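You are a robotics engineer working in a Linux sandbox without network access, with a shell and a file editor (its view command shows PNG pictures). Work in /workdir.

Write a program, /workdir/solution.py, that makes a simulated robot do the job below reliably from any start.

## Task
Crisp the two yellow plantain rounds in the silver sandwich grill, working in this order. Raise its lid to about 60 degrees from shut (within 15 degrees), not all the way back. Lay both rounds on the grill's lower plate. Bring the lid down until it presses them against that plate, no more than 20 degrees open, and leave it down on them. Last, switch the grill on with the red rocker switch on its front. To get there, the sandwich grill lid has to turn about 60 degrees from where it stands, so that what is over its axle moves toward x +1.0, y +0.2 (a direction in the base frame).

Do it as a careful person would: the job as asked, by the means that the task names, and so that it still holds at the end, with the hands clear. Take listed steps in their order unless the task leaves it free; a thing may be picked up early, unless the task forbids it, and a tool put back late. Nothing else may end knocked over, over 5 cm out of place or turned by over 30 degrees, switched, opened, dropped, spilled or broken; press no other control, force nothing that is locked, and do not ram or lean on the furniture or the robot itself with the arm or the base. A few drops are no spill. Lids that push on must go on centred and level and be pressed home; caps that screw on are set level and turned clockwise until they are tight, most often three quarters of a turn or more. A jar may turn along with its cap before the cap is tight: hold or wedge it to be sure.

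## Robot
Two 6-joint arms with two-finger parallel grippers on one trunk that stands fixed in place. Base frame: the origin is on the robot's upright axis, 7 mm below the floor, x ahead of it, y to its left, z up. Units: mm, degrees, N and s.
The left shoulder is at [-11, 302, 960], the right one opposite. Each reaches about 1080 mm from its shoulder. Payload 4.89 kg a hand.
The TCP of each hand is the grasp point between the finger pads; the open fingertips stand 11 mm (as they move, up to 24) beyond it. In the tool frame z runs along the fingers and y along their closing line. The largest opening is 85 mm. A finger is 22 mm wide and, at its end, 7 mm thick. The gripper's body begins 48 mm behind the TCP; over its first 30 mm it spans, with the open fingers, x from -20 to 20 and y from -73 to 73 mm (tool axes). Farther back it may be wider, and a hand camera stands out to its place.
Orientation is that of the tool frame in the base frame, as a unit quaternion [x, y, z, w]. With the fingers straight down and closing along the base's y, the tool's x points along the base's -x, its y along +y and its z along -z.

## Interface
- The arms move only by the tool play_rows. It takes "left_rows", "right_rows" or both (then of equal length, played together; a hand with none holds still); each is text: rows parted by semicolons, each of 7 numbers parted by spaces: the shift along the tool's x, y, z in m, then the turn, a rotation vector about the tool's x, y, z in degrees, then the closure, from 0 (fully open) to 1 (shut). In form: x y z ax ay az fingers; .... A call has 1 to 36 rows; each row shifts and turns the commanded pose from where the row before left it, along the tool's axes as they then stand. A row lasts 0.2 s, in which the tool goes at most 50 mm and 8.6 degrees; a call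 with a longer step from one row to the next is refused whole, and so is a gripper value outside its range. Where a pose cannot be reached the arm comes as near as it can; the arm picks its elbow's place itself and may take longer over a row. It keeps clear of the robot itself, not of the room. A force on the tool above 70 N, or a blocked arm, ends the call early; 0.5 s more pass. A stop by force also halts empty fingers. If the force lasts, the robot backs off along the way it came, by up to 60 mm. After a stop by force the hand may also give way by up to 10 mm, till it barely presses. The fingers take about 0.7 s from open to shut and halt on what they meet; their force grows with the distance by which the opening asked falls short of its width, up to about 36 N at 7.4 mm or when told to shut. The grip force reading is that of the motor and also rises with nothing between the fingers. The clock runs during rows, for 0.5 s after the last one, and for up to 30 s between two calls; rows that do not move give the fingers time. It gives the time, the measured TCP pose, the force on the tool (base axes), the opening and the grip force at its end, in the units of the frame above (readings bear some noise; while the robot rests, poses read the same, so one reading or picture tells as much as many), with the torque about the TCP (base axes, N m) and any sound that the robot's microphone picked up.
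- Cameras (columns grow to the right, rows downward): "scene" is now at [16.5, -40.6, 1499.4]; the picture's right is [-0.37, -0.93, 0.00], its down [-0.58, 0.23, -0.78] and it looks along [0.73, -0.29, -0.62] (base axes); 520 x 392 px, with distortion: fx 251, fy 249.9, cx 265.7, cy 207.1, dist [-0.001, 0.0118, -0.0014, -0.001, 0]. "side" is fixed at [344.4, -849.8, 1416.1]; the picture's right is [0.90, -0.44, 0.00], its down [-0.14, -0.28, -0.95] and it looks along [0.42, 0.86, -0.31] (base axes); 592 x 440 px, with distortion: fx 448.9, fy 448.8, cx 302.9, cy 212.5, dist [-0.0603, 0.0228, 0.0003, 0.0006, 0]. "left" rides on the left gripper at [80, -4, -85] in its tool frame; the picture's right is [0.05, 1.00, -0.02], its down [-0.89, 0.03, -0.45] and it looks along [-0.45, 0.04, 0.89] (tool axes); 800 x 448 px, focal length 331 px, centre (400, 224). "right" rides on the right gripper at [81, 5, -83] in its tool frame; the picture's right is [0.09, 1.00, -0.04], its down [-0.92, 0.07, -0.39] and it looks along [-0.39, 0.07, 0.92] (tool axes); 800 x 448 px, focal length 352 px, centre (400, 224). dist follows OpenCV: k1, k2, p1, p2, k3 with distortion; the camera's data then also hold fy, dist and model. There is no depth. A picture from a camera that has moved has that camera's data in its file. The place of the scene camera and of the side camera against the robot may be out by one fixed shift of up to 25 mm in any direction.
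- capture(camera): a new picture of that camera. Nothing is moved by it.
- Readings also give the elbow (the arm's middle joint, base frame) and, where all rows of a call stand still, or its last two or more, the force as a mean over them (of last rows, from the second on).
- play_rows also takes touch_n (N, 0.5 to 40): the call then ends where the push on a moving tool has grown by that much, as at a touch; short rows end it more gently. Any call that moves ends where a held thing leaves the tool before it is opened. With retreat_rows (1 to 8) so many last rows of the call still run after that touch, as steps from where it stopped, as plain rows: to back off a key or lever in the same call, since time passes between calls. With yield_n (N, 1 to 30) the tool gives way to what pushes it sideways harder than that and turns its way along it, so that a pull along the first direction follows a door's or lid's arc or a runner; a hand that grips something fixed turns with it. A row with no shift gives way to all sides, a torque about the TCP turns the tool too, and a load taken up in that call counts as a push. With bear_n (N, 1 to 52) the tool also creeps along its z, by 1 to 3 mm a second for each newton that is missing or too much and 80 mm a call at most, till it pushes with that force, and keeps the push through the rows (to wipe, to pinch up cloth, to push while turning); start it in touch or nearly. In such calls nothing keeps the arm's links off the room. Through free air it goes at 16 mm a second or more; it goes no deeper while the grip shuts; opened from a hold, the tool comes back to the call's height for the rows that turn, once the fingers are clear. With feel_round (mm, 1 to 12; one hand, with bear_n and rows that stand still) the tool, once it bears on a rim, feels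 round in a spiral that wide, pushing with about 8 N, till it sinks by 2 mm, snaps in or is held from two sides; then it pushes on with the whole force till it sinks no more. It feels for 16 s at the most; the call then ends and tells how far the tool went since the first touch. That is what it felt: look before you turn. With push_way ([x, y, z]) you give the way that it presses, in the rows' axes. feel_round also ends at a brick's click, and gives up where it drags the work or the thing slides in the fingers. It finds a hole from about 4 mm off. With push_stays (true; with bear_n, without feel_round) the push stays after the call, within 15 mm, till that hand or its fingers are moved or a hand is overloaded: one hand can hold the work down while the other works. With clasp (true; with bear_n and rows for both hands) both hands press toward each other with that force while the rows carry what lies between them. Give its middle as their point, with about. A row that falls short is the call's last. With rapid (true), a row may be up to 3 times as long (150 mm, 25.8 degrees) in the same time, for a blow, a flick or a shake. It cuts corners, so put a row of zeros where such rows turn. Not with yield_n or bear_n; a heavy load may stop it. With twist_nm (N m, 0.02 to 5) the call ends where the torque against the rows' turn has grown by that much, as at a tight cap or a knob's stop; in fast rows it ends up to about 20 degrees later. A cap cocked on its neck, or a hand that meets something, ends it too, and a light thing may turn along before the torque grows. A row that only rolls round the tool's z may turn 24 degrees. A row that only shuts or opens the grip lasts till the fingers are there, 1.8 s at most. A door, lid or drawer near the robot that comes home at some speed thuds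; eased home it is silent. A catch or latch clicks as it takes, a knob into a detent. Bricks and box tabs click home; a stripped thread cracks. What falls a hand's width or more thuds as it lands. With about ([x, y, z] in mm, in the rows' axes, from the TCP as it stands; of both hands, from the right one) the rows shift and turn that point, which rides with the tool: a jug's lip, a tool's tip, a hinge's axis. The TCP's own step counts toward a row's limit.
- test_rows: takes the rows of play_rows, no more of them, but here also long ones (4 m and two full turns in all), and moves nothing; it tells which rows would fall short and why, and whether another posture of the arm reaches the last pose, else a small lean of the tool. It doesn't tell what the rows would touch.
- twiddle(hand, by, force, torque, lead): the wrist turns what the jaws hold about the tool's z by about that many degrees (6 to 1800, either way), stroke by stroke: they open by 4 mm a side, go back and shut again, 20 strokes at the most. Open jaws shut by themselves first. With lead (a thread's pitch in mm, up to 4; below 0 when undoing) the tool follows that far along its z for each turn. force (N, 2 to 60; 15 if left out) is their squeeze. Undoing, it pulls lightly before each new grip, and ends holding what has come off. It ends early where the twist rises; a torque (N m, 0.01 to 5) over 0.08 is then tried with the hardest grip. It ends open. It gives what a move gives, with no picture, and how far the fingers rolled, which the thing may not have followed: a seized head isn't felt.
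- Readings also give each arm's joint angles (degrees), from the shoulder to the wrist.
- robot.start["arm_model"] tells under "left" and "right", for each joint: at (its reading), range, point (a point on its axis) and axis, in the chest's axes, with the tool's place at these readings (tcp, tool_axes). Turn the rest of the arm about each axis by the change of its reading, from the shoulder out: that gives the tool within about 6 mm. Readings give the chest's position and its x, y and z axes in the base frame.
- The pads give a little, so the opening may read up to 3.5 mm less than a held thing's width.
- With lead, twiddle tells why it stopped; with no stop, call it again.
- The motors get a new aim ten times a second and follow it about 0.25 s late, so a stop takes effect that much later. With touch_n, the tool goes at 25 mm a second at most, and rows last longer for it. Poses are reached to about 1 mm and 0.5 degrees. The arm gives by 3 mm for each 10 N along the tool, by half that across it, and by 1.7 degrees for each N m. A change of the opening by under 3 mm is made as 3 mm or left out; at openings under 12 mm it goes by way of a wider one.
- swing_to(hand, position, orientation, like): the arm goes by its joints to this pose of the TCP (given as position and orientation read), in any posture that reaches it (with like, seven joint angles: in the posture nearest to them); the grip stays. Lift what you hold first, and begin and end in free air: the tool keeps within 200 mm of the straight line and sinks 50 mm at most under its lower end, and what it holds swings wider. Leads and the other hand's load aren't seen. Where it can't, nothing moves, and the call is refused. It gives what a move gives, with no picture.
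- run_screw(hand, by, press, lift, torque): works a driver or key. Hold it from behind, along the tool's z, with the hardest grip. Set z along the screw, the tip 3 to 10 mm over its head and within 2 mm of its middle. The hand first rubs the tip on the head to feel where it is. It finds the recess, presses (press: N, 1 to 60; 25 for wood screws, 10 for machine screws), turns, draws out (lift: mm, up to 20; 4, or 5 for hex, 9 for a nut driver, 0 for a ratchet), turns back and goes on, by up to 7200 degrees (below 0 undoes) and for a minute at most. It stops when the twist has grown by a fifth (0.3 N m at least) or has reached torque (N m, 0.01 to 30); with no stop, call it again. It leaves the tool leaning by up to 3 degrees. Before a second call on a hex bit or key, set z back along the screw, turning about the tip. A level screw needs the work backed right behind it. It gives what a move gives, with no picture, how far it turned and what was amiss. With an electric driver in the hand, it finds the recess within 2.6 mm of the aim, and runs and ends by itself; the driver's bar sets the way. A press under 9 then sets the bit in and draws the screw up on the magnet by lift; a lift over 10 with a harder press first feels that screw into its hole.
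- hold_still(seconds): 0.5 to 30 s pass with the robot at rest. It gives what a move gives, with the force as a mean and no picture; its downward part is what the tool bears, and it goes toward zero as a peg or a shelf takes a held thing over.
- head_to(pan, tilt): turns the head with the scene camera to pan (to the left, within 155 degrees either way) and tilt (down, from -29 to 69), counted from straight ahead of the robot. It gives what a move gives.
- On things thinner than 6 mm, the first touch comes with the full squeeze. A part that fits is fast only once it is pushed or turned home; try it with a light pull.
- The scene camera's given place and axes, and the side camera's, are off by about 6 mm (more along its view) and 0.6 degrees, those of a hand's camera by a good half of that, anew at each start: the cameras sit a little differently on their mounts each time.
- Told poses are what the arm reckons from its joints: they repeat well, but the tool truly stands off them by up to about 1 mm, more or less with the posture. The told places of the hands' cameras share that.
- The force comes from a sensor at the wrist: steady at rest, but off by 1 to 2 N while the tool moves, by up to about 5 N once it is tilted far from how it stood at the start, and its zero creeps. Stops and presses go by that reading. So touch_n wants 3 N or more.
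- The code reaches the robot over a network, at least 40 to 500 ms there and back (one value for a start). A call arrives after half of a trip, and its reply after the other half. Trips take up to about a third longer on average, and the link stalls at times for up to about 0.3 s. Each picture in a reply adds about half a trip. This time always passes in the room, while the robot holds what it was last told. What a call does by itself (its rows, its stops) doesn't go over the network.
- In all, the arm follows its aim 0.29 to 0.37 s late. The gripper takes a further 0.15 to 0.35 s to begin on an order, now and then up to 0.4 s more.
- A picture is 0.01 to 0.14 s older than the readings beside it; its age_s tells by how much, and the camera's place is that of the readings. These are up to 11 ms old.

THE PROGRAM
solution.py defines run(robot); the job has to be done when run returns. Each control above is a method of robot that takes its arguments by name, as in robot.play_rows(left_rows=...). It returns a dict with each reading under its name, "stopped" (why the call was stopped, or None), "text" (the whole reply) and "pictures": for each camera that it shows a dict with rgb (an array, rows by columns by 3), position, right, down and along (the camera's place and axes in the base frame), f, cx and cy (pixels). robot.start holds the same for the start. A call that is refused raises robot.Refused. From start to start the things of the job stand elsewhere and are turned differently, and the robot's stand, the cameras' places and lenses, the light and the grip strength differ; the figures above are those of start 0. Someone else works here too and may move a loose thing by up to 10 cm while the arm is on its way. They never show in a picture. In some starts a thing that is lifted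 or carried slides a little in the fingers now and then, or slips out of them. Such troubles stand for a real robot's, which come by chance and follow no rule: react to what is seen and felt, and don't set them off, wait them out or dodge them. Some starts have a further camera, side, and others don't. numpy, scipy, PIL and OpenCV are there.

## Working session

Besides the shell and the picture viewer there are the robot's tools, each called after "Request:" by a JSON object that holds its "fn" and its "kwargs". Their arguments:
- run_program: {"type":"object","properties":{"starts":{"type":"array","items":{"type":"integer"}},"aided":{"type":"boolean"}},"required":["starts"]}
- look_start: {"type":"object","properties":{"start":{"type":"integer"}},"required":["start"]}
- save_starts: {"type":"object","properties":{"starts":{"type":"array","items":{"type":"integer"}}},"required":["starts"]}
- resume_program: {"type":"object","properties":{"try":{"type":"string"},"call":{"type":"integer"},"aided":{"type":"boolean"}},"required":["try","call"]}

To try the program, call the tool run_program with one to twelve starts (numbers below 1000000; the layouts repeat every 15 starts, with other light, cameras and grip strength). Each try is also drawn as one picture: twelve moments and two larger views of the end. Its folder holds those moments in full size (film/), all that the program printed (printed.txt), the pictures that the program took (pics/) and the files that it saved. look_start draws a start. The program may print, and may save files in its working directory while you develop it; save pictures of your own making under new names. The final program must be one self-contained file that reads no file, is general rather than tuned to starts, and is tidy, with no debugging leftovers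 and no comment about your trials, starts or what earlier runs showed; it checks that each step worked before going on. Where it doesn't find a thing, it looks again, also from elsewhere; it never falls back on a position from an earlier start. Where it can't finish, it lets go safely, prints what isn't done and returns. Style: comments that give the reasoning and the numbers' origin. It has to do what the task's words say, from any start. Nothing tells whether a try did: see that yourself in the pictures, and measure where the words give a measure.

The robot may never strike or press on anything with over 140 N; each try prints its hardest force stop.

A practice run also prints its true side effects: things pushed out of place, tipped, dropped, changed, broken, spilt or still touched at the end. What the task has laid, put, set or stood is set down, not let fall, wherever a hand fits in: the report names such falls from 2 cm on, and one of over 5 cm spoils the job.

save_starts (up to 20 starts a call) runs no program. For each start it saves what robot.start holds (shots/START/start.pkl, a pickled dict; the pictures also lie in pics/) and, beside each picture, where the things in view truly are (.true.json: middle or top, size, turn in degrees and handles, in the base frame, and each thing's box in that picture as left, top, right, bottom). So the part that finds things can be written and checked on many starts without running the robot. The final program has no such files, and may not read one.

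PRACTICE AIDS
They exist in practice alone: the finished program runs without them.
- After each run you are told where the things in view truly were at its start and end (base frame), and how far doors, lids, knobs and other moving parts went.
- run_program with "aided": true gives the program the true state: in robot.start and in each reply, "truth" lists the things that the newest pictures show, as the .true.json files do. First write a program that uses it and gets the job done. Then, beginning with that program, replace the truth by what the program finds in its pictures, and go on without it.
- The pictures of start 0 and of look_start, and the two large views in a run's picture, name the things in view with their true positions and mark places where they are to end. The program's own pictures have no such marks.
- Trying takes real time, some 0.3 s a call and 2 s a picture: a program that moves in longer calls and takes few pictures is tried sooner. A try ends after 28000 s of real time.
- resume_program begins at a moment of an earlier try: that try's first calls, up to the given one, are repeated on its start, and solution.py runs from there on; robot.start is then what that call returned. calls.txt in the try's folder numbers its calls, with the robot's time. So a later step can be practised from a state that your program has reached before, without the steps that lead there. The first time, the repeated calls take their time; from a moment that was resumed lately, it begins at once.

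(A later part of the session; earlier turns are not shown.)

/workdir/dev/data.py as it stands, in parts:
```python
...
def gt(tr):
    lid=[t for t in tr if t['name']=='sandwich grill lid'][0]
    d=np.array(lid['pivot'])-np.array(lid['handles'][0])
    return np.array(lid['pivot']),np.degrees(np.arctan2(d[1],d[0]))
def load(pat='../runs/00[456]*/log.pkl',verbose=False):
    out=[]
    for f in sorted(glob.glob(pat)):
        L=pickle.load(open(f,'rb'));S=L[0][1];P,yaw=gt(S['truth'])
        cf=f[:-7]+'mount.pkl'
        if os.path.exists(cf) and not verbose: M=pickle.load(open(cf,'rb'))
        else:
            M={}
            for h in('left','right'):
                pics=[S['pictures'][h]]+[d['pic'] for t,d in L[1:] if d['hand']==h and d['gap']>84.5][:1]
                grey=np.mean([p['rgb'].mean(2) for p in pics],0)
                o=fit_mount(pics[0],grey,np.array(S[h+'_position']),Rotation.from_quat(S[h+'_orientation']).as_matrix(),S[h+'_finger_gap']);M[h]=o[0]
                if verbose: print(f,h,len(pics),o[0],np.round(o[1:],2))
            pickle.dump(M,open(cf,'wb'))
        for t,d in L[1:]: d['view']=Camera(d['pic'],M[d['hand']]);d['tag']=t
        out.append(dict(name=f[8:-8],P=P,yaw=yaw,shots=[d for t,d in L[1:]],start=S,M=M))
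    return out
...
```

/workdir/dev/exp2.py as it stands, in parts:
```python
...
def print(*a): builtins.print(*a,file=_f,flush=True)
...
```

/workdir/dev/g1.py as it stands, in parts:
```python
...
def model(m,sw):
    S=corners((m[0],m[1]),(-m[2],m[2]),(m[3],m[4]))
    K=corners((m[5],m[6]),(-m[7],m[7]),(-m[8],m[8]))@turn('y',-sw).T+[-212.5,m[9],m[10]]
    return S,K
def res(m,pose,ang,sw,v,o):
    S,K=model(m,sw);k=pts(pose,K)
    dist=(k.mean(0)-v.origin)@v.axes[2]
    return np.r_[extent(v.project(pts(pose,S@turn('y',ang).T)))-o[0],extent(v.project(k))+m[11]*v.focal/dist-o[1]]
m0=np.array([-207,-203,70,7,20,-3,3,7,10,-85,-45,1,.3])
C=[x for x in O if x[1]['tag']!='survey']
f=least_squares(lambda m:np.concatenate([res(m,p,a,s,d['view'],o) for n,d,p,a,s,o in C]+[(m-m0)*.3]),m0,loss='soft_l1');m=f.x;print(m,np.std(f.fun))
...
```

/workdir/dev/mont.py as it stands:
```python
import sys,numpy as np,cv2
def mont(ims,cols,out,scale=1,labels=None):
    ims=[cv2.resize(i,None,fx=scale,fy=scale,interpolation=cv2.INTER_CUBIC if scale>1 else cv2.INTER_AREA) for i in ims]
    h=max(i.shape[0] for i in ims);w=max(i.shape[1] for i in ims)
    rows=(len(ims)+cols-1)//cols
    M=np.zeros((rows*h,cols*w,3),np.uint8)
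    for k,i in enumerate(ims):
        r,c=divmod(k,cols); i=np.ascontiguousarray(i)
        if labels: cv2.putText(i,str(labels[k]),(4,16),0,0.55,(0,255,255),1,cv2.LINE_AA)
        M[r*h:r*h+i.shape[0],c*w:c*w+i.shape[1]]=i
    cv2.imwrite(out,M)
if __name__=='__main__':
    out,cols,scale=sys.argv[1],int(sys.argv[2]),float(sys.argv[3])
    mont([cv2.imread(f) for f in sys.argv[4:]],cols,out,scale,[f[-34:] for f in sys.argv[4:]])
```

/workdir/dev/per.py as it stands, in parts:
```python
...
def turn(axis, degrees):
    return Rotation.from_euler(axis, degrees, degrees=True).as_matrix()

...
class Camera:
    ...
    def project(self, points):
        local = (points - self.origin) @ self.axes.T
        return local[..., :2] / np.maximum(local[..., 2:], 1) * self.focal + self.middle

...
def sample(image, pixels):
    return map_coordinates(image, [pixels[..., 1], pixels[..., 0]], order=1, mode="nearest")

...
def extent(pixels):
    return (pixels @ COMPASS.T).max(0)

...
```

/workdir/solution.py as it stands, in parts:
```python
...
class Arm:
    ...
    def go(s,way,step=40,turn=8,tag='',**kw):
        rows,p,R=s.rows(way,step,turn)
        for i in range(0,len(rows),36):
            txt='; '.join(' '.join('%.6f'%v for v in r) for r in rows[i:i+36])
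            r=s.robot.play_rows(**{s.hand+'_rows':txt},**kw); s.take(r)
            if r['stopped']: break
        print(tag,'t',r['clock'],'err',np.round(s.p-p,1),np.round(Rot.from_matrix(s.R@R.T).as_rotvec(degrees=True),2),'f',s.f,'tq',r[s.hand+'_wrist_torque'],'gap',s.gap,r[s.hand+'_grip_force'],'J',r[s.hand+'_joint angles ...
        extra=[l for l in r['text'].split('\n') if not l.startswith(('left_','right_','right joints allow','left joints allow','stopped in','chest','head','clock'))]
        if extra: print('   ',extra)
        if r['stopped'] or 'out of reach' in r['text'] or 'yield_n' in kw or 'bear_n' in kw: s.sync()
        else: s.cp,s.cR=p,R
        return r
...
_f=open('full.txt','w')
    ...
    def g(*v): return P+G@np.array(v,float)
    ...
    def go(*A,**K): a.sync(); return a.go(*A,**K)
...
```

```bash
cd /workdir/dev; cat >> r1.py <<'E'
def bar(m): return np.array([(r*c,r*s,z) for c,s in COMPASS for r,z in((m[0],m[1]),(m[2],m[3]),(m[2],m[4]),(m[5],m[6]))])
O=[o for o in OBS if o[3] in('over','laid','plate','survey','survey2')]
m0=np.array([14.5,-14,17.2,-11,9,14.5,12])
m=least_squares(lambda m:np.concatenate([extent(v.project(c+bar(m)))-e for v,c,e,t,s in O]+[(m-m0)*2]),m0,loss='soft_l1').x;print('M',m)
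S={}
for v,c,e,t,s in O:
    f=least_squares(lambda x:extent(v.project(c+[x[0],x[1],0]+bar(m)*x[2]))-e,[0,0,1],loss='soft_l1').x
    S.setdefault((t,s[0]),[]).append(f*[1,1,100])
for k in sorted(S): print('M',k,len(S[k]),np.mean(S[k],0),np.std(S[k],0))
E
python3 r1.py | grep ^M; python3 - <<'E'
import pickle,glob
for f in sorted(glob.glob('/workdir/shots/*/start.pkl'),key=lambda s:int(s.split('/')[-2])):
    d=pickle.load(open(f,'rb'));print(f.split('/')[-2],d['left_position'],d['right_position'],d['right_orientation'],d['left_finger_gap'])
E
sed -n 1,200p kin.py | head -80
```

```text
M [ 14.33 -13.47  17.28 -11.16   8.23  14.37  11.95]
M ('laid', 35.0) 5 [ -0.45   0.31 100.25] [1.01 1.53 1.27]
M ('laid', 36.0) 2 [  0.65   1.48 100.91] [0.76 1.48 1.11]
M ('over', 35.0) 22 [  0.04   0.36 100.07] [0.76 0.51 1.02]
M ('over', 36.0) 17 [-0.33  0.23 99.16] [0.81 0.88 1.07]
M ('plate', 35.0) 5 [ -0.06   1.68 101.11] [1.14 1.67 1.07]
M ('plate', 36.0) 2 [  0.41   1.23 100.81] [0.83 1.18 0.59]
M ('survey', 35.0) 14 [ -0.46   0.59 101.11] [0.8  0.68 0.6 ]
M ('survey', 36.0) 15 [ -0.67   0.92 100.38] [0.82 0.9  0.92]
M ('survey2', 35.0) 6 [ -0.6    0.53 100.94] [0.48 0.5  0.53]
M ('survey2', 36.0) 10 [ -1.24   0.75 100.89] [0.58 0.84 1.08]
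0 [381.6, 69.5, 1313.9] [333.2, -197.3, 1314.1] [-0.001, 1.0, 0.0, 0.0] 85.2
1 [388.3, 4.3, 1299.7] [366.6, -301.3, 1299.4] [0.0, 1.0, 0.001, -0.001] 85.2
2 [377.1, 90.9, 1307.2] [343.7, -326.4, 1344.1] [-0.001, 1.0, 0.0, 0.001] 85.3
3 [380.3, 77.4, 1316.7] [317.1, -223.4, 1337.7] [0.0, 1.0, 0.0, 0.0] 85.3
4 [383.2, 61.6, 1308.7] [313.3, -228.7, 1356.2] [0.0, 1.0, 0.0, 0.0] 85.1
5 [374.8, 100.9, 1360.3] [344.9, -177.9, 1310.5] [0.001, 1.0, 0.0, 0.0] 85.2
6 [383.0, 62.0, 1306.7] [375.9, -287.6, 1307.5] [-0.001, 1.0, 0.0, 0.001] 85.2
7 [386.4, 36.2, 1311.9] [326.8, -207.9, 1312.2] [0.0, 1.0, -0.002, 0.002] 85.1
8 [384.4, 54.3, 1312.2] [376.1, -288.8, 1335.9] [0.0, 1.0, 0.0, 0.0] 85.3
9 [386.1, 38.2, 1304.0] [352.4, -317.6, 1304.2] [0.0, 1.0, 0.0, 0.0] 85.1
10 [386.8, 33.3, 1310.1] [351.0, -319.1, 1356.3] [0.0, 1.0, 0.0, 0.0] 85.2
11 [387.4, -2.7, 1345.1] [343.8, -326.3, 1371.1] [-0.001, 1.0, 0.0, -0.001] 85.1
12 [387.7, -2.6, 1339.7] [368.2, -298.3, 1309.8] [0.0, 1.0, 0.0, 0.001] 85.3
13 [379.8, 79.7, 1303.3] [394.2, -263.9, 1303.2] [0.0, 1.0, -0.002, 0.002] 85.2
14 [386.1, 41.1, 1337.5] [349.9, -319.8, 1350.7] [0.0, 1.0, 0.0, 0.0] 85.1
15 [375.6, 99.9, 1314.1] [343.2, -182.2, 1313.8] [0.002, 1.0, 0.0, 0.0] 85.3
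16 [383.4, 59.7, 1299.7] [371.6, -294.1, 1299.8] [0.0, 1.0, 0.0, 0.0] 85.2
17 [379.8, 78.9, 1307.2] [356.3, -313.3, 1307.1] [0.0, 1.0, 0.001, 0.001] 85.3
18 [385.9, 43.2, 1340.7] [323.5, -214.5, 1316.5] [-0.001, 1.0, -0.001, 0.0] 85.3
19 [387.5, 20.1, 1331.1] [325.6, -210.5, 1308.7] [-0.003, 1.0, 0.0, 0.0] 85.2
import pickle,numpy as np
from scipy.spatial.transform import Rotation as Rot
from scipy.optimize import least_squares
from lib0 import Rz,Ry,tool
M=pickle.load(open('/workdir/shots/0/start.pkl','rb'))['arm_model']
IDX=[0,1,3,4,5,6]
def fk(h,q):
    m=M[h];R=np.eye(3);t=np.array([0,0,960.]);pts=[];ax=[]
    for a,i in zip(q,IDX):
        p=np.array(m['point'][i]);w=np.array(m['axis'][i])
        pts.append(R@p+t);ax.append(R@w)
        r=Rot.from_rotvec(w*np.radians(a-m['at'][i])).as_matrix()
        t=t+R@(p-r@p);R=R@r
    return R@np.array(m['tcp'])+t,R@np.array(m['tool_axes']).T,pts,ax
def home(h): return np.array(M[h]['at'])[IDX]
def ik(h,p,R,q0):
    rng=np.array(M[h]['range'])[IDX]
    def res(q):
        a,B,_,_=fk(h,q);return np.r_[a-p,300*Rot.from_matrix(B@R.T).as_rotvec()]
    s=least_squares(res,np.clip(q0,rng[:,0]+1,rng[:,1]-1),bounds=(rng[:,0],rng[:,1]),xtol=1e-5,ftol=1e-5)
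    return s.x,np.linalg.norm(s.fun)
def unit(v): return v/np.linalg.norm(v)
def caps(h,q):
    p,R,P,A=fk(h,q);x,y,z=R.T
    lat=unit(P[4]-P[3]);w2=p-242*z;fw=unit(w2-P[4])
    return {'upper':(P[1],P[2]+131*lat,50),'elbow':(P[2]+20*lat,P[2]+140*lat,58),'fore':(P[2],P[3],38),'w1':(P[3]-20*lat,P[4],40),
      'w2':(P[4]-10*fw,w2,40),'w3':(w2-20*z,p-100*z,40),'link':(p-60*z-53*y,p-60*z+53*y,22),'fing':(p-40*z,p+5*z,28),'cam':(p-100*z,p-90*z+82*x,25)}
def segd(a,b):
    s=np.linspace(0,1,15)[:,None]
    A=a[0]+s*(a[1]-a[0]);B=b[0]+s*(b[1]-b[0])
    return np.min(np.linalg.norm(A[:,None]-B[None],axis=2))-a[2]-b[2]
def clear(A,B): return min((round(segd(a,b)),i,j) for i,a in A.items() for j,b in B.items())
LAY=[(966,-56,992,10),(988,-190,978,5),(933,-56,988,11),(996,-54,985,9),(920,-267,981,-2.5),(923,-212,988,.7),(917,-132,981,8),(996,-126,978,9),
 (1010,-280,975,-3),(1010,-200,975,12),(900,-30,998,14),(900,-290,998,-5)]
```

```bash
cd /workdir/dev; cat > o1.py <<'E'
from data import *
from mont import mont
ims=[];lab=[]
seen=set()
for R in load():
    n=R['name'].split('start')[1]
    if n in seen: continue
    seen.add(n)
    d=[d for d in R['shots'] if d['tag']=='survey' and d['hand']=='right'][0];v=d['view']
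    X,Y=np.meshgrid(np.arange(0,-700,-2),np.arange(300,-900,-2),indexing='ij')
    p=R['P']+np.stack([X,Y,0*X-75],-1)@turn('z',R['yaw']).T;uv=v.project(p).astype(np.float32)
    im=cv2.remap(v.rgb[:,:,::-1].copy(),uv[...,0],uv[...,1],cv2.INTER_LINEAR)
    im[::50]=im[::50]//2+100;im[:,::50]=im[:,::50]//2+100
    ims.append(im);lab.append(f"{n} {R['P']} {R['yaw']:.0f}")
mont(ims,3,'../pics/m.png',1,lab)
E
python3 o1.py
```

```text
(no output)
```

View /workdir/pics/m.png

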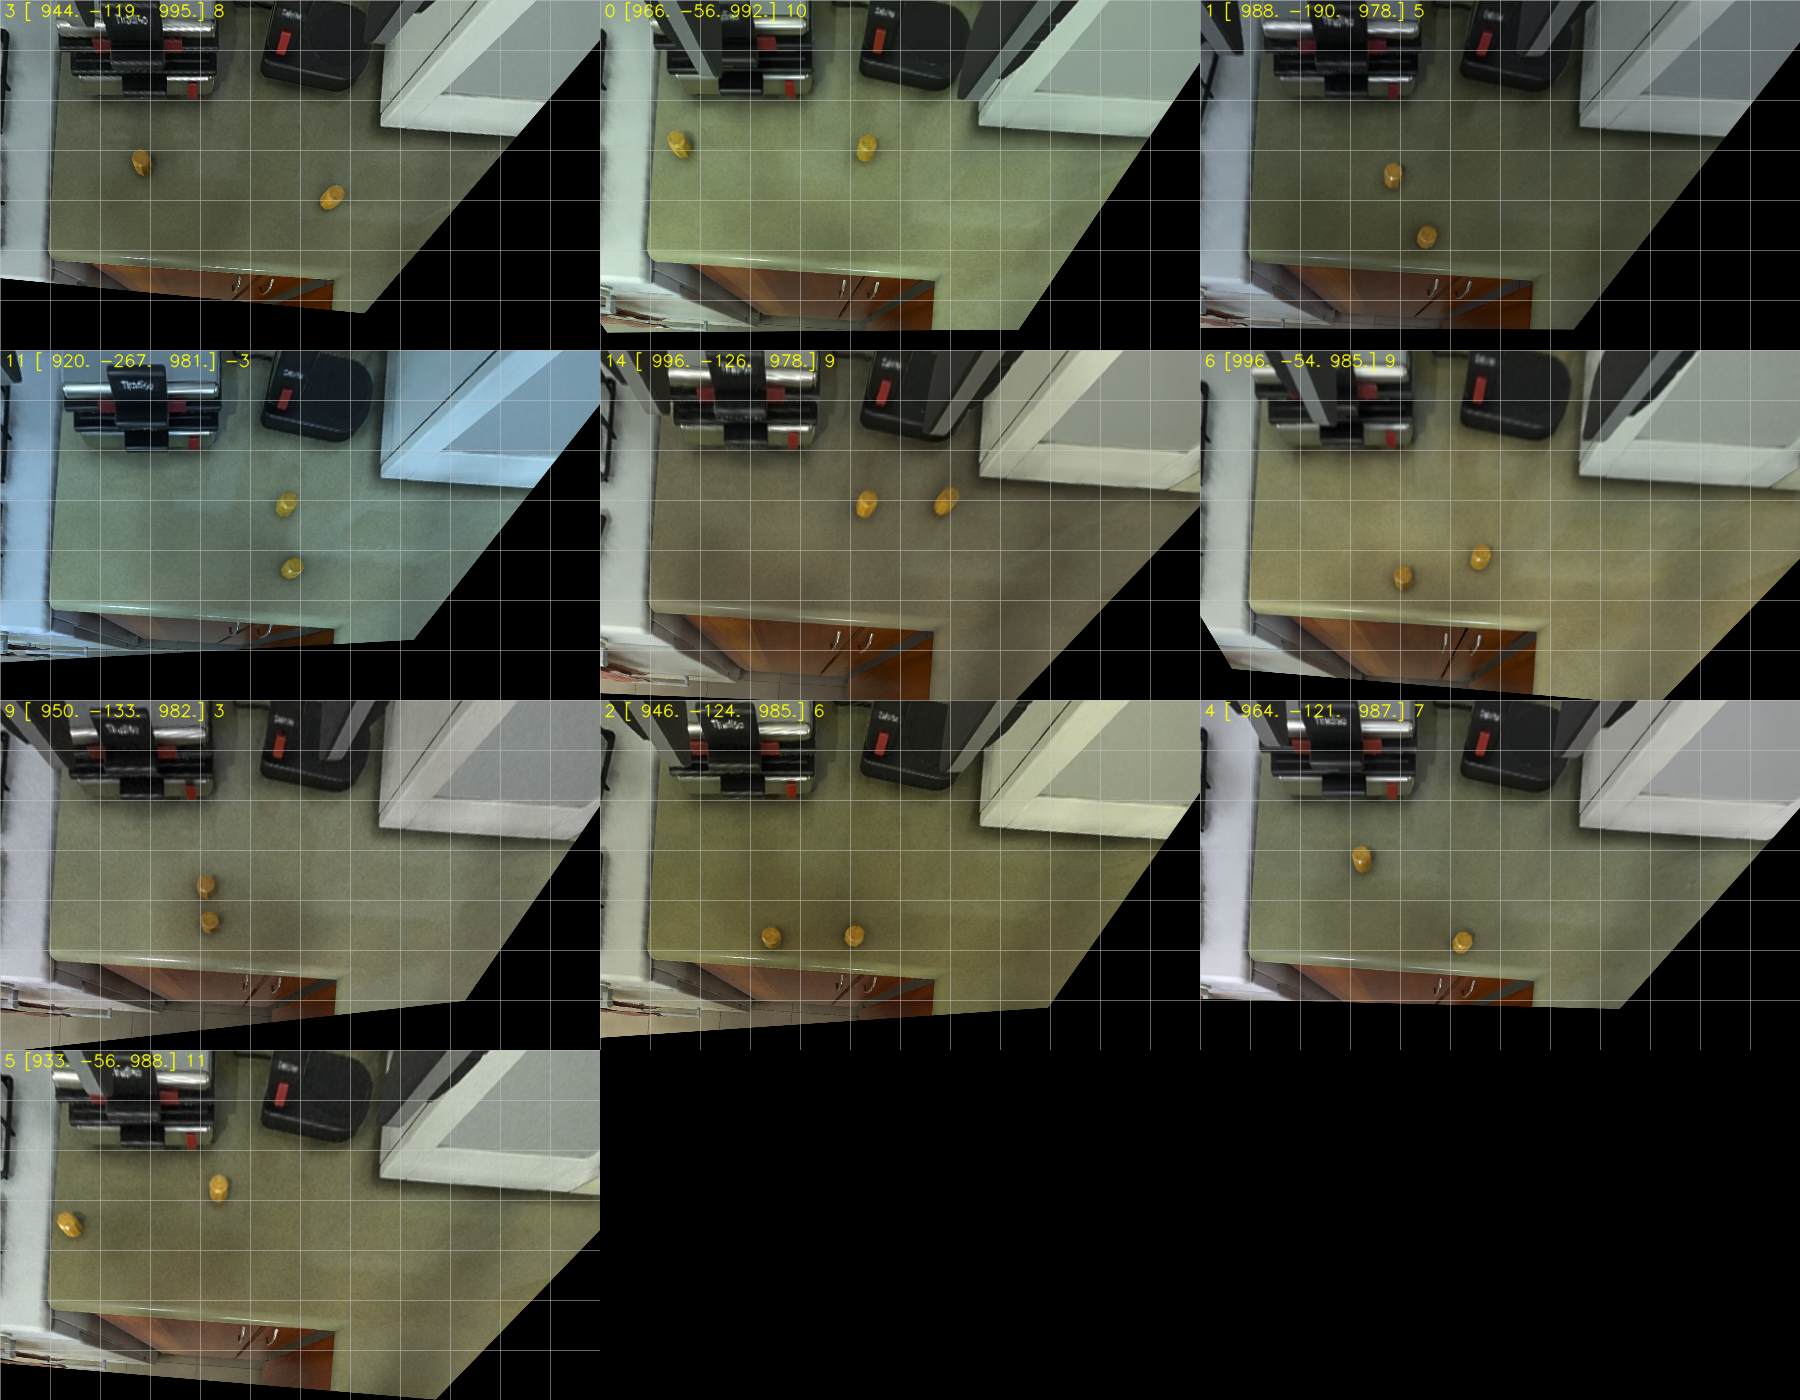

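```bash
cd /workdir/dev; cat > l1.py <<'E'
from data import *
from mont import mont
ims=[];lab=[]
for R in load():
    for d in R['shots']:
        v=d['view']
        if d['tag'] in('front3','front') and R['name'][:3]=='006':
            P,yaw=gt(d['truth'])
            Y,Z=np.meshgrid(np.arange(60,110,.5),np.arange(-60,-36,.5));uv=v.project(P+np.stack([0*Y-205,Y,Z],-1)@turn('z',yaw).T)
            r=sample(v.rgb[...,0].astype(float),uv);m=r>0.85*r.max()
            print(R['name'],d['tag'],Y[m].mean().round(1),Z[m].mean().round(1),r.max().round(),np.median(r).round(),m.sum()/4)
        if d['hand']=='left' and d['tag'] in('look','in','raised','half') and R['name'][:3]=='005': ims.append(v.rgb[:,:,::-1]);lab.append(R['name']+d['tag'])
mont(ims,4,'../pics/m.png',.5,lab)
E
python3 l1.py
```

```text
006_start0 front 82.8 -49.5 136.0 92.0 20.25
006_start0 front3 83.1 -48.8 255.0 93.0 65.5
006_start1 front 87.7 -38.6 86.0 63.0 168.25
006_start1 front3 81.6 -51.4 229.0 66.0 60.25
006_start11 front 85.6 -37.6 94.0 64.0 131.0
006_start11 front3 82.4 -51.0 254.0 81.0 63.25
006_start14 front 84.8 -37.3 118.0 83.0 101.0
006_start14 front3 82.2 -50.0 255.0 103.0 66.0
006_start2 front 93.6 -41.2 106.0 84.0 155.5
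006_start2 front3 82.5 -47.9 255.0 87.0 63.75
006_start4 front 87.6 -37.4 126.0 89.0 104.5
006_start4 front3 82.5 -50.0 249.0 94.0 65.5
006_start5 front 90.0 -41.9 112.0 92.0 219.75
006_start5 front3 81.7 -48.3 255.0 98.0 67.5
006_start9 front 83.7 -38.0 100.0 74.0 68.75
006_start9 front3 81.6 -48.7 255.0 77.0 63.25
```

View /workdir/pics/m.png

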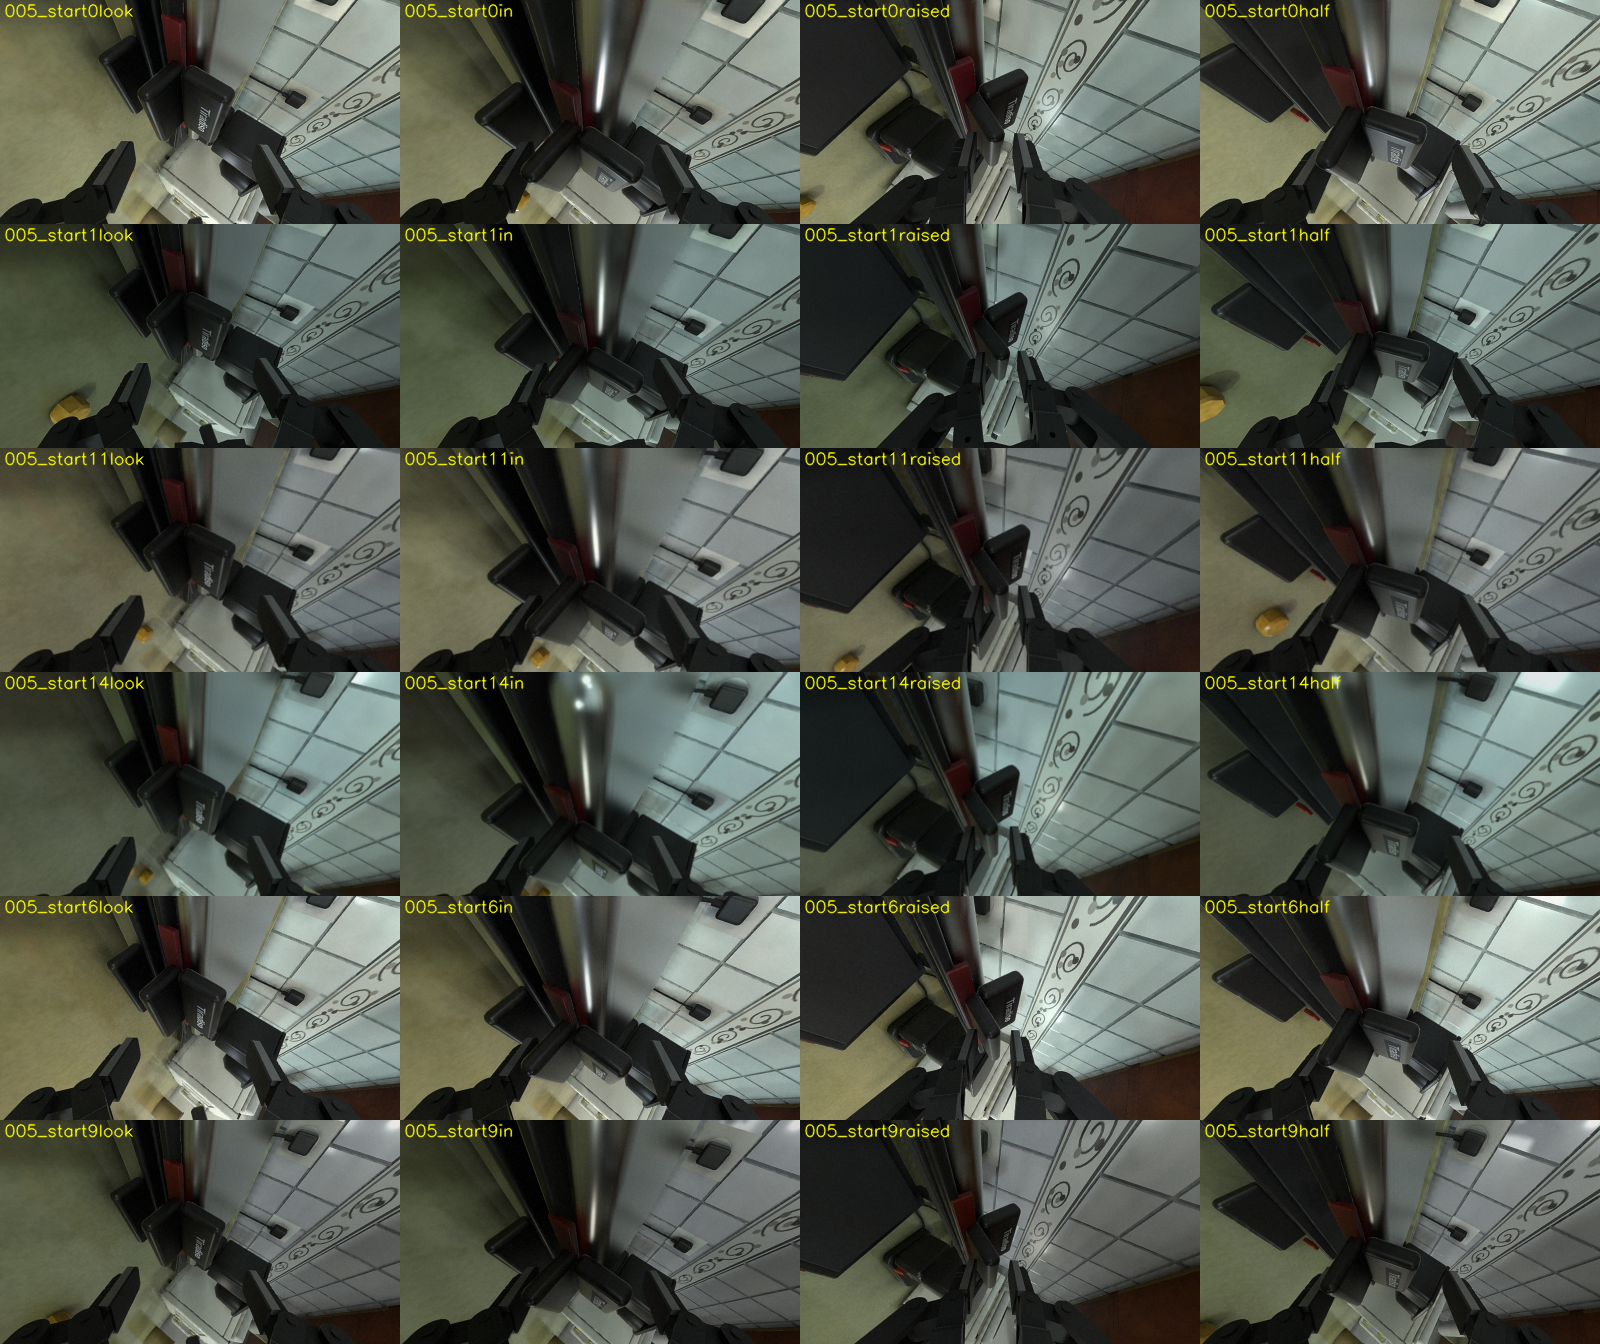

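```bash
cd /workdir/dev; python3 - <<'E'
s=open('g1.py').read()
s=s.replace("@turn('y',-sw).T+[-212.5,m[9],m[10]]","@turn('y',7).T+[-212.5,m[9],m[10]]").replace("+m[11]*v.focal/dist","").replace("C=[x for x in O if x[1]['tag']!='survey']","C=[x for x in O if x[1]['tag'] in('front','front2','look')]")
open('g2.py','w').write(s)
E
python3 g2.py
cat > main.py <<'E'
"""Crisp two plantain rounds in the sandwich grill.

The lid falls shut under its own weight, so the left hand raises it and holds it at
60 degrees while the right hand lays the rounds on the lower plate. The left hand then
lets the lid down on them, and the right hand presses the rocker.

Everything is found with the hand cameras: the grill by its three red marks (both ends
of the strip on the lid, and the rocker), the rounds by their colour and outline.
Units are mm, degrees and N.
"""
import itertools
from collections import namedtuple

import cv2
import numpy as np
from numpy.linalg import norm
from scipy.ndimage import binary_fill_holes, distance_transform_edt, map_coordinates
from scipy.optimize import least_squares
from scipy.spatial.transform import Rotation


class Unfinished(Exception):
    """A step could not be done; the message says why."""


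# ---------------------------------------------------------------- geometry

# A pose of the TCP; an opening of None leaves the fingers as they are.
Pose = namedtuple("Pose", "tcp axes opening", defaults=[None])
UP = np.array([0.0, 0.0, 1.0])
COMPASS = np.array([(np.cos(a), np.sin(a)) for a in np.radians(np.arange(0, 360, 15))])


def turn(axis, degrees):
    return Rotation.from_euler(axis, degrees, degrees=True).as_matrix()


def tool(heading, tilt, roll=0):
    """Tool axes with the fingers swung by tilt from straight down toward heading."""
    return turn("z", heading) @ turn("y", -tilt) @ np.diag([-1, 1, -1]) @ turn("z", roll)


def shifted(pose, shift):
    return pose._replace(tcp=np.add(pose.tcp, shift))


def grid(xs, ys, zs):
    return np.array(list(itertools.product(xs, ys, zs)), float)


# ---------------------------------------------------------------- the things' shapes

# The grill, as measured in close pictures. Its frame has the origin in the middle of
# the hinge, x toward its back, y to the left and z up; the lid's parts are given shut.
STRIP = grid((-212.8, -210.6), (-69.5, 69.5), (5.5, 18.5))
STRIP_ENDS_APART = 112      # middles of the two ends that the lid's tab leaves in view
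ROCKER = grid((-4.7, 1), (-8, 8), (-9.7, 9.7)) @ turn("y", 7).T + (-212.5, -84.7, -45.2)
LAMP = np.array([-205, 82, -49.5])
LID_TAB = np.array([-243, 15, 9])   # on its lower front edge, toward the left hand
GRILL_FRONT = -237          # the front edge of the fixed tab below it
PLATE_Z, LEDGE_Z, COUNTER_Z = -15, -22, -75

# A round is a bevelled barrel: (radius, height over its middle) from foot to top.
PROFILE = ((14.3, -13.5), (17.3, -11.2), (17.3, 8.2), (14.4, 12))
BARREL = np.array([(r * c, r * s, z) for c, s in COMPASS for r, z in PROFILE])
ROUND_RADIUS, ROUND_HALF = 17.3, 13

# Edges of an open finger that its hand's camera sees, in tool axes with y counted from
# the pad: first point, last point, the way to the lighter side, points to sample.
FINGER_EDGES = (((11, 1.55, -24), (11, 1.55, 2), (0, 1, 0), 16),
                ((11, 6.7, -24), (11, 6.7, -6), (0, -1, 0), 12),
                ((11, 2.8, -26.4), (11, 6.2, -26.4), (0, 0, 1), 5),
                ((-5, 0, 11), (5, 0, 11), (0, 0, 1), 6),
                ((-10.75, 0, -20), (-10.75, 0, 2), (-1, 0, 0), 8),
                ((10, 0.5, 9.1), (10, 1.3, 9.1), (0, 0, 1), 2),
                ((0, 0, -26.4), (9, 0, -26.4), (0, 0, 1), 6))


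def fingertip(opening):
    """How far the tips stand beyond the TCP: they swing on links 57 mm long."""
    return 24.3 - 57.15 * (1 - np.sqrt(1 - (opening / 114.3 - 0.097) ** 2))


class Grill:
    """Where the grill stands, and how far its lid was open when it was seen."""

    def __init__(self, hinge, yaw, lid=0.0):
        self.hinge, self.yaw, self.lid, self.axes = hinge, yaw, lid, turn("z", yaw)

    def world(self, local):
        return self.hinge + np.asarray(local, float) @ self.axes.T

    def on_lid(self, local, angle):
        return self.world(local @ turn("y", angle).T)

    def local(self, point):
        return (point - self.hinge) @ self.axes


# ---------------------------------------------------------------- seeing

class View:
    """A hand camera's picture. mount corrects its told place (3) and axes (3)."""

    def __init__(self, picture, mount):
        told = np.array([picture[key] for key in ("right", "down", "along")], float)
        self.origin = np.array(picture["position"]) + mount[:3] @ told
        self.axes = Rotation.from_rotvec(mount[3:], degrees=True).as_matrix() @ told
        self.focal, self.centre = picture["f"], np.array([picture["cx"], picture["cy"]])
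        self.rgb = picture["rgb"]

    def project(self, points):
        local = (points - self.origin) @ self.axes.T
        return local[..., :2] / np.maximum(local[..., 2:], 1) * self.focal + self.centre

    def at_height(self, pixel, z):
        ray = np.append((pixel - self.centre) / self.focal, 1) @ self.axes
        return self.origin + ray * (z - self.origin[2]) / min(ray[2], -1e-3)

    def pixel_size(self, point):
        return (point - self.origin) @ self.axes[2] / self.focal

    def channels(self):
        """Red, green and blue, smoothed and raised so that grain doesn't sway ratios."""
        return cv2.split(cv2.GaussianBlur(self.rgb.astype(np.float32), (0, 0), 0.7) + 8)


def sample(image, pixels):
    return map_coordinates(image, [pixels[..., 1], pixels[..., 0]], order=1, mode="nearest")


def fit_mount(picture, pose, grey):
    """How a hand camera truly sits, from where it shows the open fingers.

    Its told place is some millimetres off, too much for a rocker 20 mm high. grey is a
    mean of pictures, in which the fingers stay sharp and the background evens out.
    """
    points, along, lighter = [], [], []
    for mirror in np.array([(1, 1, 1), (1, -1, 1)]):
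        for first, last, light, count in FINGER_EDGES:
            line = np.linspace(first, last, count) + (0, pose.opening / 2, 0)
            points += list(line * mirror)
            along += [np.sign(np.subtract(last, first)) * mirror] * count
            lighter += [light * mirror] * count
    points, along, lighter = (np.array(v) @ pose.axes.T for v in (points, along, lighter))
    points += pose.tcp
    told = View(picture, np.zeros(6))
    pixels = told.project(points)
    across = (told.project(points + along) - pixels)[:, ::-1] * (-1, 1)
    across *= np.sum(across * (told.project(points + lighter) - pixels), 1, keepdims=True)
    across /= norm(across, axis=1, keepdims=True)

    # First the shift that puts most edges on a step from dark to light...
    grey = cv2.GaussianBlur(grey.astype(np.float32), (0, 0), 0.8)
    shifts = grid(np.arange(-10, 10.1, 0.8), np.arange(-12, 12.1, 0.8), np.arange(-18, 18.1, 1.2))
    pixels = told.project(points - (shifts @ told.axes)[:, None])
    light, dark = (np.log(sample(grey, pixels + side * across) + 8) for side in (2, -2))
    mount = np.r_[shifts[np.tanh((light - dark) / 0.4).mean(1).argmax()], 0, 0, 0]

    # ...then each edge to about 0.4 px, with the turn held near its usual 0.25 degrees.
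    def misfit(trial):
        off = np.sum((View(picture, trial).project(points) - seen) * across, 1)
        return np.r_[off[rise.max(0) > 5] / 0.4, trial[3:] / 0.25]

    for reach in (4, 2.5):
        steps = np.arange(-reach, reach + 0.01, 0.1)[:, None, None]
        pixels = View(picture, mount).project(points) + steps * across
        rise = sample(grey, pixels + across) - sample(grey, pixels - across)
        weight = np.clip(rise - 0.6 * rise.max(0), 1e-9, None)[..., None]
        seen = (weight * pixels).sum(0) / weight.sum(0)
        mount = least_squares(misfit, mount, loss="soft_l1").x
    return mount


def patches(mask, least):
    """Each patch of a mask that is wholly in view, as (a window round it, its pixels)."""
    count, labels, stats, _ = cv2.connectedComponentsWithStats(mask.astype(np.uint8))
    for k in range(1, count):
        x, y, width, height, area = stats[k]
        if area >= least and 0 < x < mask.shape[1] - width and 0 < y < mask.shape[0] - height:
            pad = 3 + int(0.35 * np.sqrt(area))
            window = np.s_[max(y - pad, 0):y + height + pad, max(x - pad, 0):x + width + pad]
            yield window, labels[window] == k


def outline(strength, patch, window, level):
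    """The convex outline, to a quarter pixel, where a patch's colour fades to level."""
    fine = cv2.resize(strength, None, fx=4, fy=4) > level * np.median(strength[patch])
    fine = cv2.morphologyEx(fine.astype(np.uint8), cv2.MORPH_OPEN, np.ones((7, 7), np.uint8))
    labels = cv2.connectedComponents(fine)[1]
    votes = np.bincount(labels[2::4, 2::4][patch], minlength=2)[1:]
    if not votes.any():
        return None
    hull = cv2.convexHull(cv2.findNonZero((labels == 1 + votes.argmax()).astype(np.uint8)))
    return np.float32((hull[:, 0] - 1.5) / 4 + (window[1].start, window[0].start))


def middle(hull):
    moments = cv2.moments(hull)
    return np.array([moments["m10"], moments["m01"]]) / moments["m00"]


def extent(pixels):
    """How far a figure reaches in each way; convex outlines are compared by this."""
    return (pixels @ COMPASS.T).max(0)


def log_ratio(one, other):
    """Two channels' ratio against the picture's usual one, which holds the colour cast."""
    ratio = np.log(one / other)
    return ratio - np.median(ratio)


def red_marks(view):
    """Outlines of red plastic. Its redness is 0.5 or more; the wood is orange as well."""
    red, green, blue = view.channels()
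    redness = log_ratio(red, green)
    mask = (redness > 0.3) & (log_ratio(green, blue) < 0.7 * redness)
    strength = red - np.median(red / green) * green
    hulls = (outline(strength[window], patch, window, 0.5) for window, patch in patches(mask, 8))
    return [hull for hull in hulls if hull is not None]


def fit_grill(view, strip, rocker, guess):
    """The grill that best gives these outlines, and the mean misfit in mm."""
    seen = np.r_[extent(strip), extent(rocker)]

    def misfit(values):
        grill = Grill(values[:3], *values[3:])
        return np.r_[extent(view.project(grill.on_lid(STRIP, grill.lid))),
                     extent(view.project(grill.world(ROCKER)))] - seen

    fit = least_squares(misfit, [*guess.hinge, guess.yaw, guess.lid], loss="soft_l1")
    if fit.x[4] < 1.5:      # the lid is shut: one unknown less sharpens the others
        fit = least_squares(misfit, fit.x[:4], loss="soft_l1")
    grill = Grill(fit.x[:3], *fit.x[3:])
    return grill, np.abs(fit.fun * view.pixel_size(grill.world(LID_TAB))).mean()


def find_grill(view):
    """The grill, or None. Other red switches don't pass for its rocker: they don't have
    the strip's two ends beside them."""
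    marks = red_marks(view)
    middles = np.array([middle(mark) for mark in marks])
    best, least = None, 1.0     # the true marks fit to 0.2 mm from near, 0.6 from afar
    for i, j in itertools.permutations(range(len(marks)), 2):
        # The strip is level and of known length, so two ends give its range and yaw.
        left, right = (view.at_height(middles[k], view.origin[2] - 1) for k in (i, j))
        span = left - right
        yaw = np.degrees(np.arctan2(-span[0], span[1]))
        way = ((left + right) / 2 - view.origin) * STRIP_ENDS_APART / max(norm(span), 1e-6)
        if abs(yaw) > 45 or not 100 < norm(way) < 1000:
            continue
        for lid in (0, 8, 16):
            hinge = view.origin + way - Grill(0, yaw).on_lid(STRIP.mean(0), lid)
            guess = Grill(hinge, yaw, lid)
            miss = norm(middles - view.project(guess.world(ROCKER.mean(0))), axis=1)
            if miss.min() < 0.2 * norm(middles[i] - middles[j]):
                strip = np.r_[marks[i], marks[j]]
                grill, misfit = fit_grill(view, strip, marks[miss.argmin()], guess)
                if misfit < least:
                    best, least = grill, misfit
    return best


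def lid_angle(view, grill):
    """The angle at which the strip's left end falls on red in this view, or None."""
    red, green, _ = view.channels()
    face = grid([STRIP[0, 0]], range(52, 69, 2), range(6, 19, 2))
    angles = np.arange(-2, 100, 0.25)
    pixels = view.project(np.array([grill.on_lid(face, angle) for angle in angles]))
    in_view = np.all((pixels > 0) & (pixels < red.shape[::-1]), axis=2)
    redness = (sample(log_ratio(red, green), pixels) * in_view).mean(1)
    # The strip spans 3.5 degrees; unlike the wood, it has no red 5 degrees to either side.
    redness -= np.maximum(np.r_[np.zeros(20), redness[:-20]], np.r_[redness[20:], np.zeros(20)])
    return angles[redness.argmax()] if redness.max() > 0.15 else None


def lamp_is_lit(view, grill):
    """The lamp is 9 mm wide; lit, it is 2.5 times as bright as the steel round it."""
    steel = grid([0], range(-16, 17), range(-8, 9)) + LAMP
    shade = sample(view.channels()[0], view.project(grill.world(steel)))
    return np.median(shade[norm(steel - LAMP, axis=1) < 4]) > 1.5 * np.median(shade)


def yellow_marks(view):
    """Outlines of yellow patches.

    A round's log ratio of red to blue is 0.5 or more above the counter's. Shade and
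    sheen move both, so several levels are tried and a round may come up more than once.
    """
    red, green, blue = view.channels()
    warmth, redness = np.log(red / blue), log_ratio(red, green)
    hue = (redness > 0.1) & (redness < 0.5) & (red > 40)    # rounds: 0.25, wood: 0.8
    for level in np.median(warmth) + np.array([0.3, 0.45, 0.6, 0.8, 1.0]):
        mask = (hue & (warmth > level)).astype(np.uint8)
        mask = cv2.morphologyEx(mask, cv2.MORPH_OPEN, np.ones((5, 5), np.uint8))
        for window, patch in patches(mask, 80):
            ground = np.percentile(warmth[window][~patch], 50)
            if np.median(warmth[window][patch]) < ground + 0.3:
                continue
            strength = red[window] - np.exp(ground) * blue[window]
            # Two rounds that touch in the picture each keep a core of their own.
            depth = distance_transform_edt(binary_fill_holes(patch))
            count, cores = cv2.connectedComponents(np.uint8(depth > 0.75 * depth.max()))
            for k in range(1, count):
                near = distance_transform_edt(cores != k) < 1.2 * depth.max() + 2
                hull = outline(strength * near, patch & near, window, 0.4)
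                if hull is not None:
                    yield hull


# A round as seen: its middle, its size against BARREL and the outline's misfit in mm.
Round = namedtuple("Round", "centre size misfit")


def fit_round(view, hull, guess, ways):
    """The round that best gives this outline, moved from guess along two ways only.

    At a flat angle its top mirrors the wall and drops out of the outline, hence the
    loss that lets go of outliers.
    """
    seen, scale = extent(hull), view.pixel_size(guess)

    def misfit(values):
        shape = guess + values[:2] @ ways + BARREL * (1 + values[2])
        return np.r_[(extent(view.project(shape)) - seen) * scale, [10 * values[2]] * 4]

    rough = least_squares(misfit, np.zeros(3)).x * (1, 1, 0)
    fit = least_squares(misfit, rough, loss="cauchy", f_scale=0.7)
    return Round(guess + fit.x[:2] @ ways, 1 + fit.x[2], np.abs(fit.fun).mean())


def ground_under(local):
    """The height of what bears a round with its middle over this point of the grill."""
    x, y = local[0], abs(local[1])
    if -197 < x < 0 and y < 125:
        return PLATE_Z
    if (-206 < x < 0 and y < 125) or (GRILL_FRONT < x < 0 and y < 40 and local[2] > LEDGE_Z):
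        return LEDGE_Z
    return COUNTER_Z


def find_rounds(view, grill):
    """The rounds in view that lie on the counter or the grill, the clearest first."""
    found = []
    for hull, ground in itertools.product(yellow_marks(view), (COUNTER_Z, LEDGE_Z, PLATE_Z)):
        guess = view.at_height(middle(hull), grill.hinge[2] + ground + ROUND_HALF)
        if ground_under(grill.local(guess)) == ground and norm(guess - view.origin) < 900:
            found.append(fit_round(view, hull, guess, np.eye(3)[:2]))
    rounds = []
    for piece in sorted(found, key=lambda piece: piece.misfit):
        # Rounds fit to 0.3 mm, or 0.8 if partly hidden; patches of wood to 1.4 at best.
        if piece.misfit < 1.1 and all(norm(piece.centre - r.centre) > 25 for r in rounds):
            rounds.append(piece)
    return rounds[:2]


def find_held_round(view, expected, across):
    """The round in the fingers, which may hang lower than expected, or None."""
    pixel, scale = view.project(expected), view.pixel_size(expected)
    fits = [fit_round(view, hull, expected, np.array([across, UP]))
            for hull in yellow_marks(view) if norm(middle(hull) - pixel) * scale < 25]
    # One that was left behind on the counter looks far smaller.
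    fits = [fit for fit in fits if fit.size > 0.8 and fit.misfit < 2.5]
    return min(fits, key=lambda fit: fit.misfit, default=None)


# ---------------------------------------------------------------- moving

class Hand:
    """One arm with its gripper and camera, moved by poses in the base frame."""

    def __init__(self, robot, side):
        self.robot, self.side, self.opening = robot, side, WIDE
        self.read(robot.start)
        self.first = robot.start["pictures"][side], Pose(self.tcp, self.axes, self.gap)
        self.greys = [self.first[0]["rgb"].mean(2)]
        self.mount = np.zeros(6)

    def read(self, reply):
        self.tcp = np.array(reply[self.side + "_position"], float)
        self.axes = Rotation.from_quat(reply[self.side + "_orientation"]).as_matrix()
        self.force = np.array(reply[self.side + "_force"], float)
        self.gap = reply[self.side + "_finger_gap"]
        self.stopped, self.text = reply["stopped"], reply["text"]

    def move(self, *path, step=40, **options):
        """Go straight from pose to pose, step mm a row. True if the hand got there."""
        rows, tcp, axes = [], self.tcp, self.axes
        for pose in path:
            self.opening = self.opening if pose.opening is None else pose.opening
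            shift = np.subtract(pose.tcp, tcp)
            swing = Rotation.from_matrix(axes.T @ pose.axes).as_rotvec(degrees=True)
            count = int(np.ceil(max(norm(shift) / step, norm(swing) / 8, 1)))
            for k in range(count):
                now = axes @ Rotation.from_rotvec(swing * k / count, degrees=True).as_matrix()
                row = [*(shift @ now / count / 1000), *(swing / count), 1 - self.opening / WIDE]
                rows.append(" ".join(f"{value:.6f}" for value in row))
            tcp, axes = pose.tcp, pose.axes
        for first in range(0, len(rows), 36):
            text = "; ".join(rows[first:first + 36])
            self.read(self.robot.play_rows(**{self.side + "_rows": text}, **options))
            if self.stopped or "out of reach" in self.text:
                break
        return not self.stopped and norm(self.tcp - tcp) < 4

    def reach(self, *path, **options):
        """As move, for a way that has to be gone; a miss is made good once."""
        if not self.move(*path, **options) and not self.move(path[-1], touch_n=10):
            raise Unfinished(f"the {self.side} arm fell short ({self.stopped or 'out of reach'})")

    def nudge(self, shift, **options):
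        return self.move(Pose(self.tcp + shift, self.axes), **options)

    def fingers(self, opening):
        self.move(Pose(self.tcp, self.axes, opening))

    def look(self):
        """A new view. The first few with open fingers also fix how the camera sits."""
        picture = self.robot.capture(camera=self.side)["pictures"][self.side]
        if len(self.greys) < 3 and self.gap > WIDE - 0.5:
            self.greys.append(picture["rgb"].mean(2))
            self.mount = fit_mount(*self.first, np.mean(self.greys, 0))
        return View(picture, self.mount)


# ---------------------------------------------------------------- the job

WIDE = 85           # the fingers' largest opening
LID_OPEN = 60

# Poses at about the height where the hands begin, well over the counter and short of
# the wall cabinets. From the first lookout the whole counter is in view.
LEFT_REST = Pose((400, 200, 1250), tool(-20, 20), WIDE)
LOOKOUTS = [Pose(place, tool(heading, tilt), WIDE) for place, heading, tilt in (
    ((400, -300, 1280), 5, 15), ((420, -250, 1280), 8, 28), ((470, -150, 1230), 15, 15),
    ((470, -420, 1230), -20, 15), ((400, -330, 1280), 0, 0), ((500, -350, 1200), 30, 30))]

# The lean keeps the wrist in front of the raised lid; with more, the camera would come
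# down on the plate. The slant, from the right, keeps the wrist off the left hand.
LEAN, SLANT = 30, 35
# The pads meet a round at 35.3 mm and press 2 to 2.6 N harder for each mm less, so this
# holds it with 3 to 6 N, under the 7 N at which soft food dents.
GRIP_OPENING = 33
# Side by side and equally far from the hinge, so that the lid bears on both.
PLACES_X, PLACES_Y = -145, (38, -38)


class Job:
    def __init__(self, robot):
        self.left, self.right = Hand(robot, "left"), Hand(robot, "right")
        self.grill = None
        self.lid_held = False
        self.round_held = False
        self.grip_opening = GRIP_OPENING
        self.bad_headings = []

    # -- finding the grill

    def front_view(self):
        """Look from 20 cm before the grill, whence its marks fix it to about 1 mm."""
        self.right.reach(Pose(self.grill.world((-300, 0, 90)), tool(self.grill.yaw, 35), WIDE))
        return self.right.look()

    def close_in(self):
        """Measure the grill from its front. Gives that view, or None if it isn't there."""
        for _ in range(3):
            view = self.front_view()
            seen = find_grill(view)
            if seen is None:
                break
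            off = norm(seen.world(LID_TAB) - self.grill.world(LID_TAB))
            self.grill = seen
            if off < 15:
                return view
        return None

    def locate_grill(self):
        """Measure the grill anew, as it stands loose. Gives the view of its front."""
        view = self.close_in() if self.grill else None
        for lookout in LOOKOUTS[1:] + LOOKOUTS[:1]:
            if view is None:
                self.right.move(lookout)
                self.grill = find_grill(self.right.look())
                view = self.close_in() if self.grill else None
        if view is None:
            raise Unfinished("the grill was not found")
        return view

    # -- the lid

    def fork(self, angle, depth=16):
        """The left hand's pose with its lower finger depth mm under the lid's tab.

        The lid only rests on that finger, so no misfit of the arc can drag the grill.
        The hand comes from 35 degrees to the left, out of the right hand's way, and
        stays flat enough to pass under the wall cabinet. As the lid gets steep, the
        upper finger closes in loosely so that it can't tip back.
        """
        pitch = np.interp(angle, (35, 60), (35, 27))
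        opening = np.interp(angle, (36, 57), (WIDE, 28))
        level = np.array([[0, 0, 1], [1, 0, 0], [0, 1, 0]])    # ahead, one finger on top
        axes = self.grill.axes @ turn("y", pitch) @ turn("z", -35) @ level
        under = turn("y", angle) @ LID_TAB + turn("y", max(pitch, angle)) @ (depth, 0, 0)
        corner = (9.5, -opening / 2, fingertip(opening) - 1.5)
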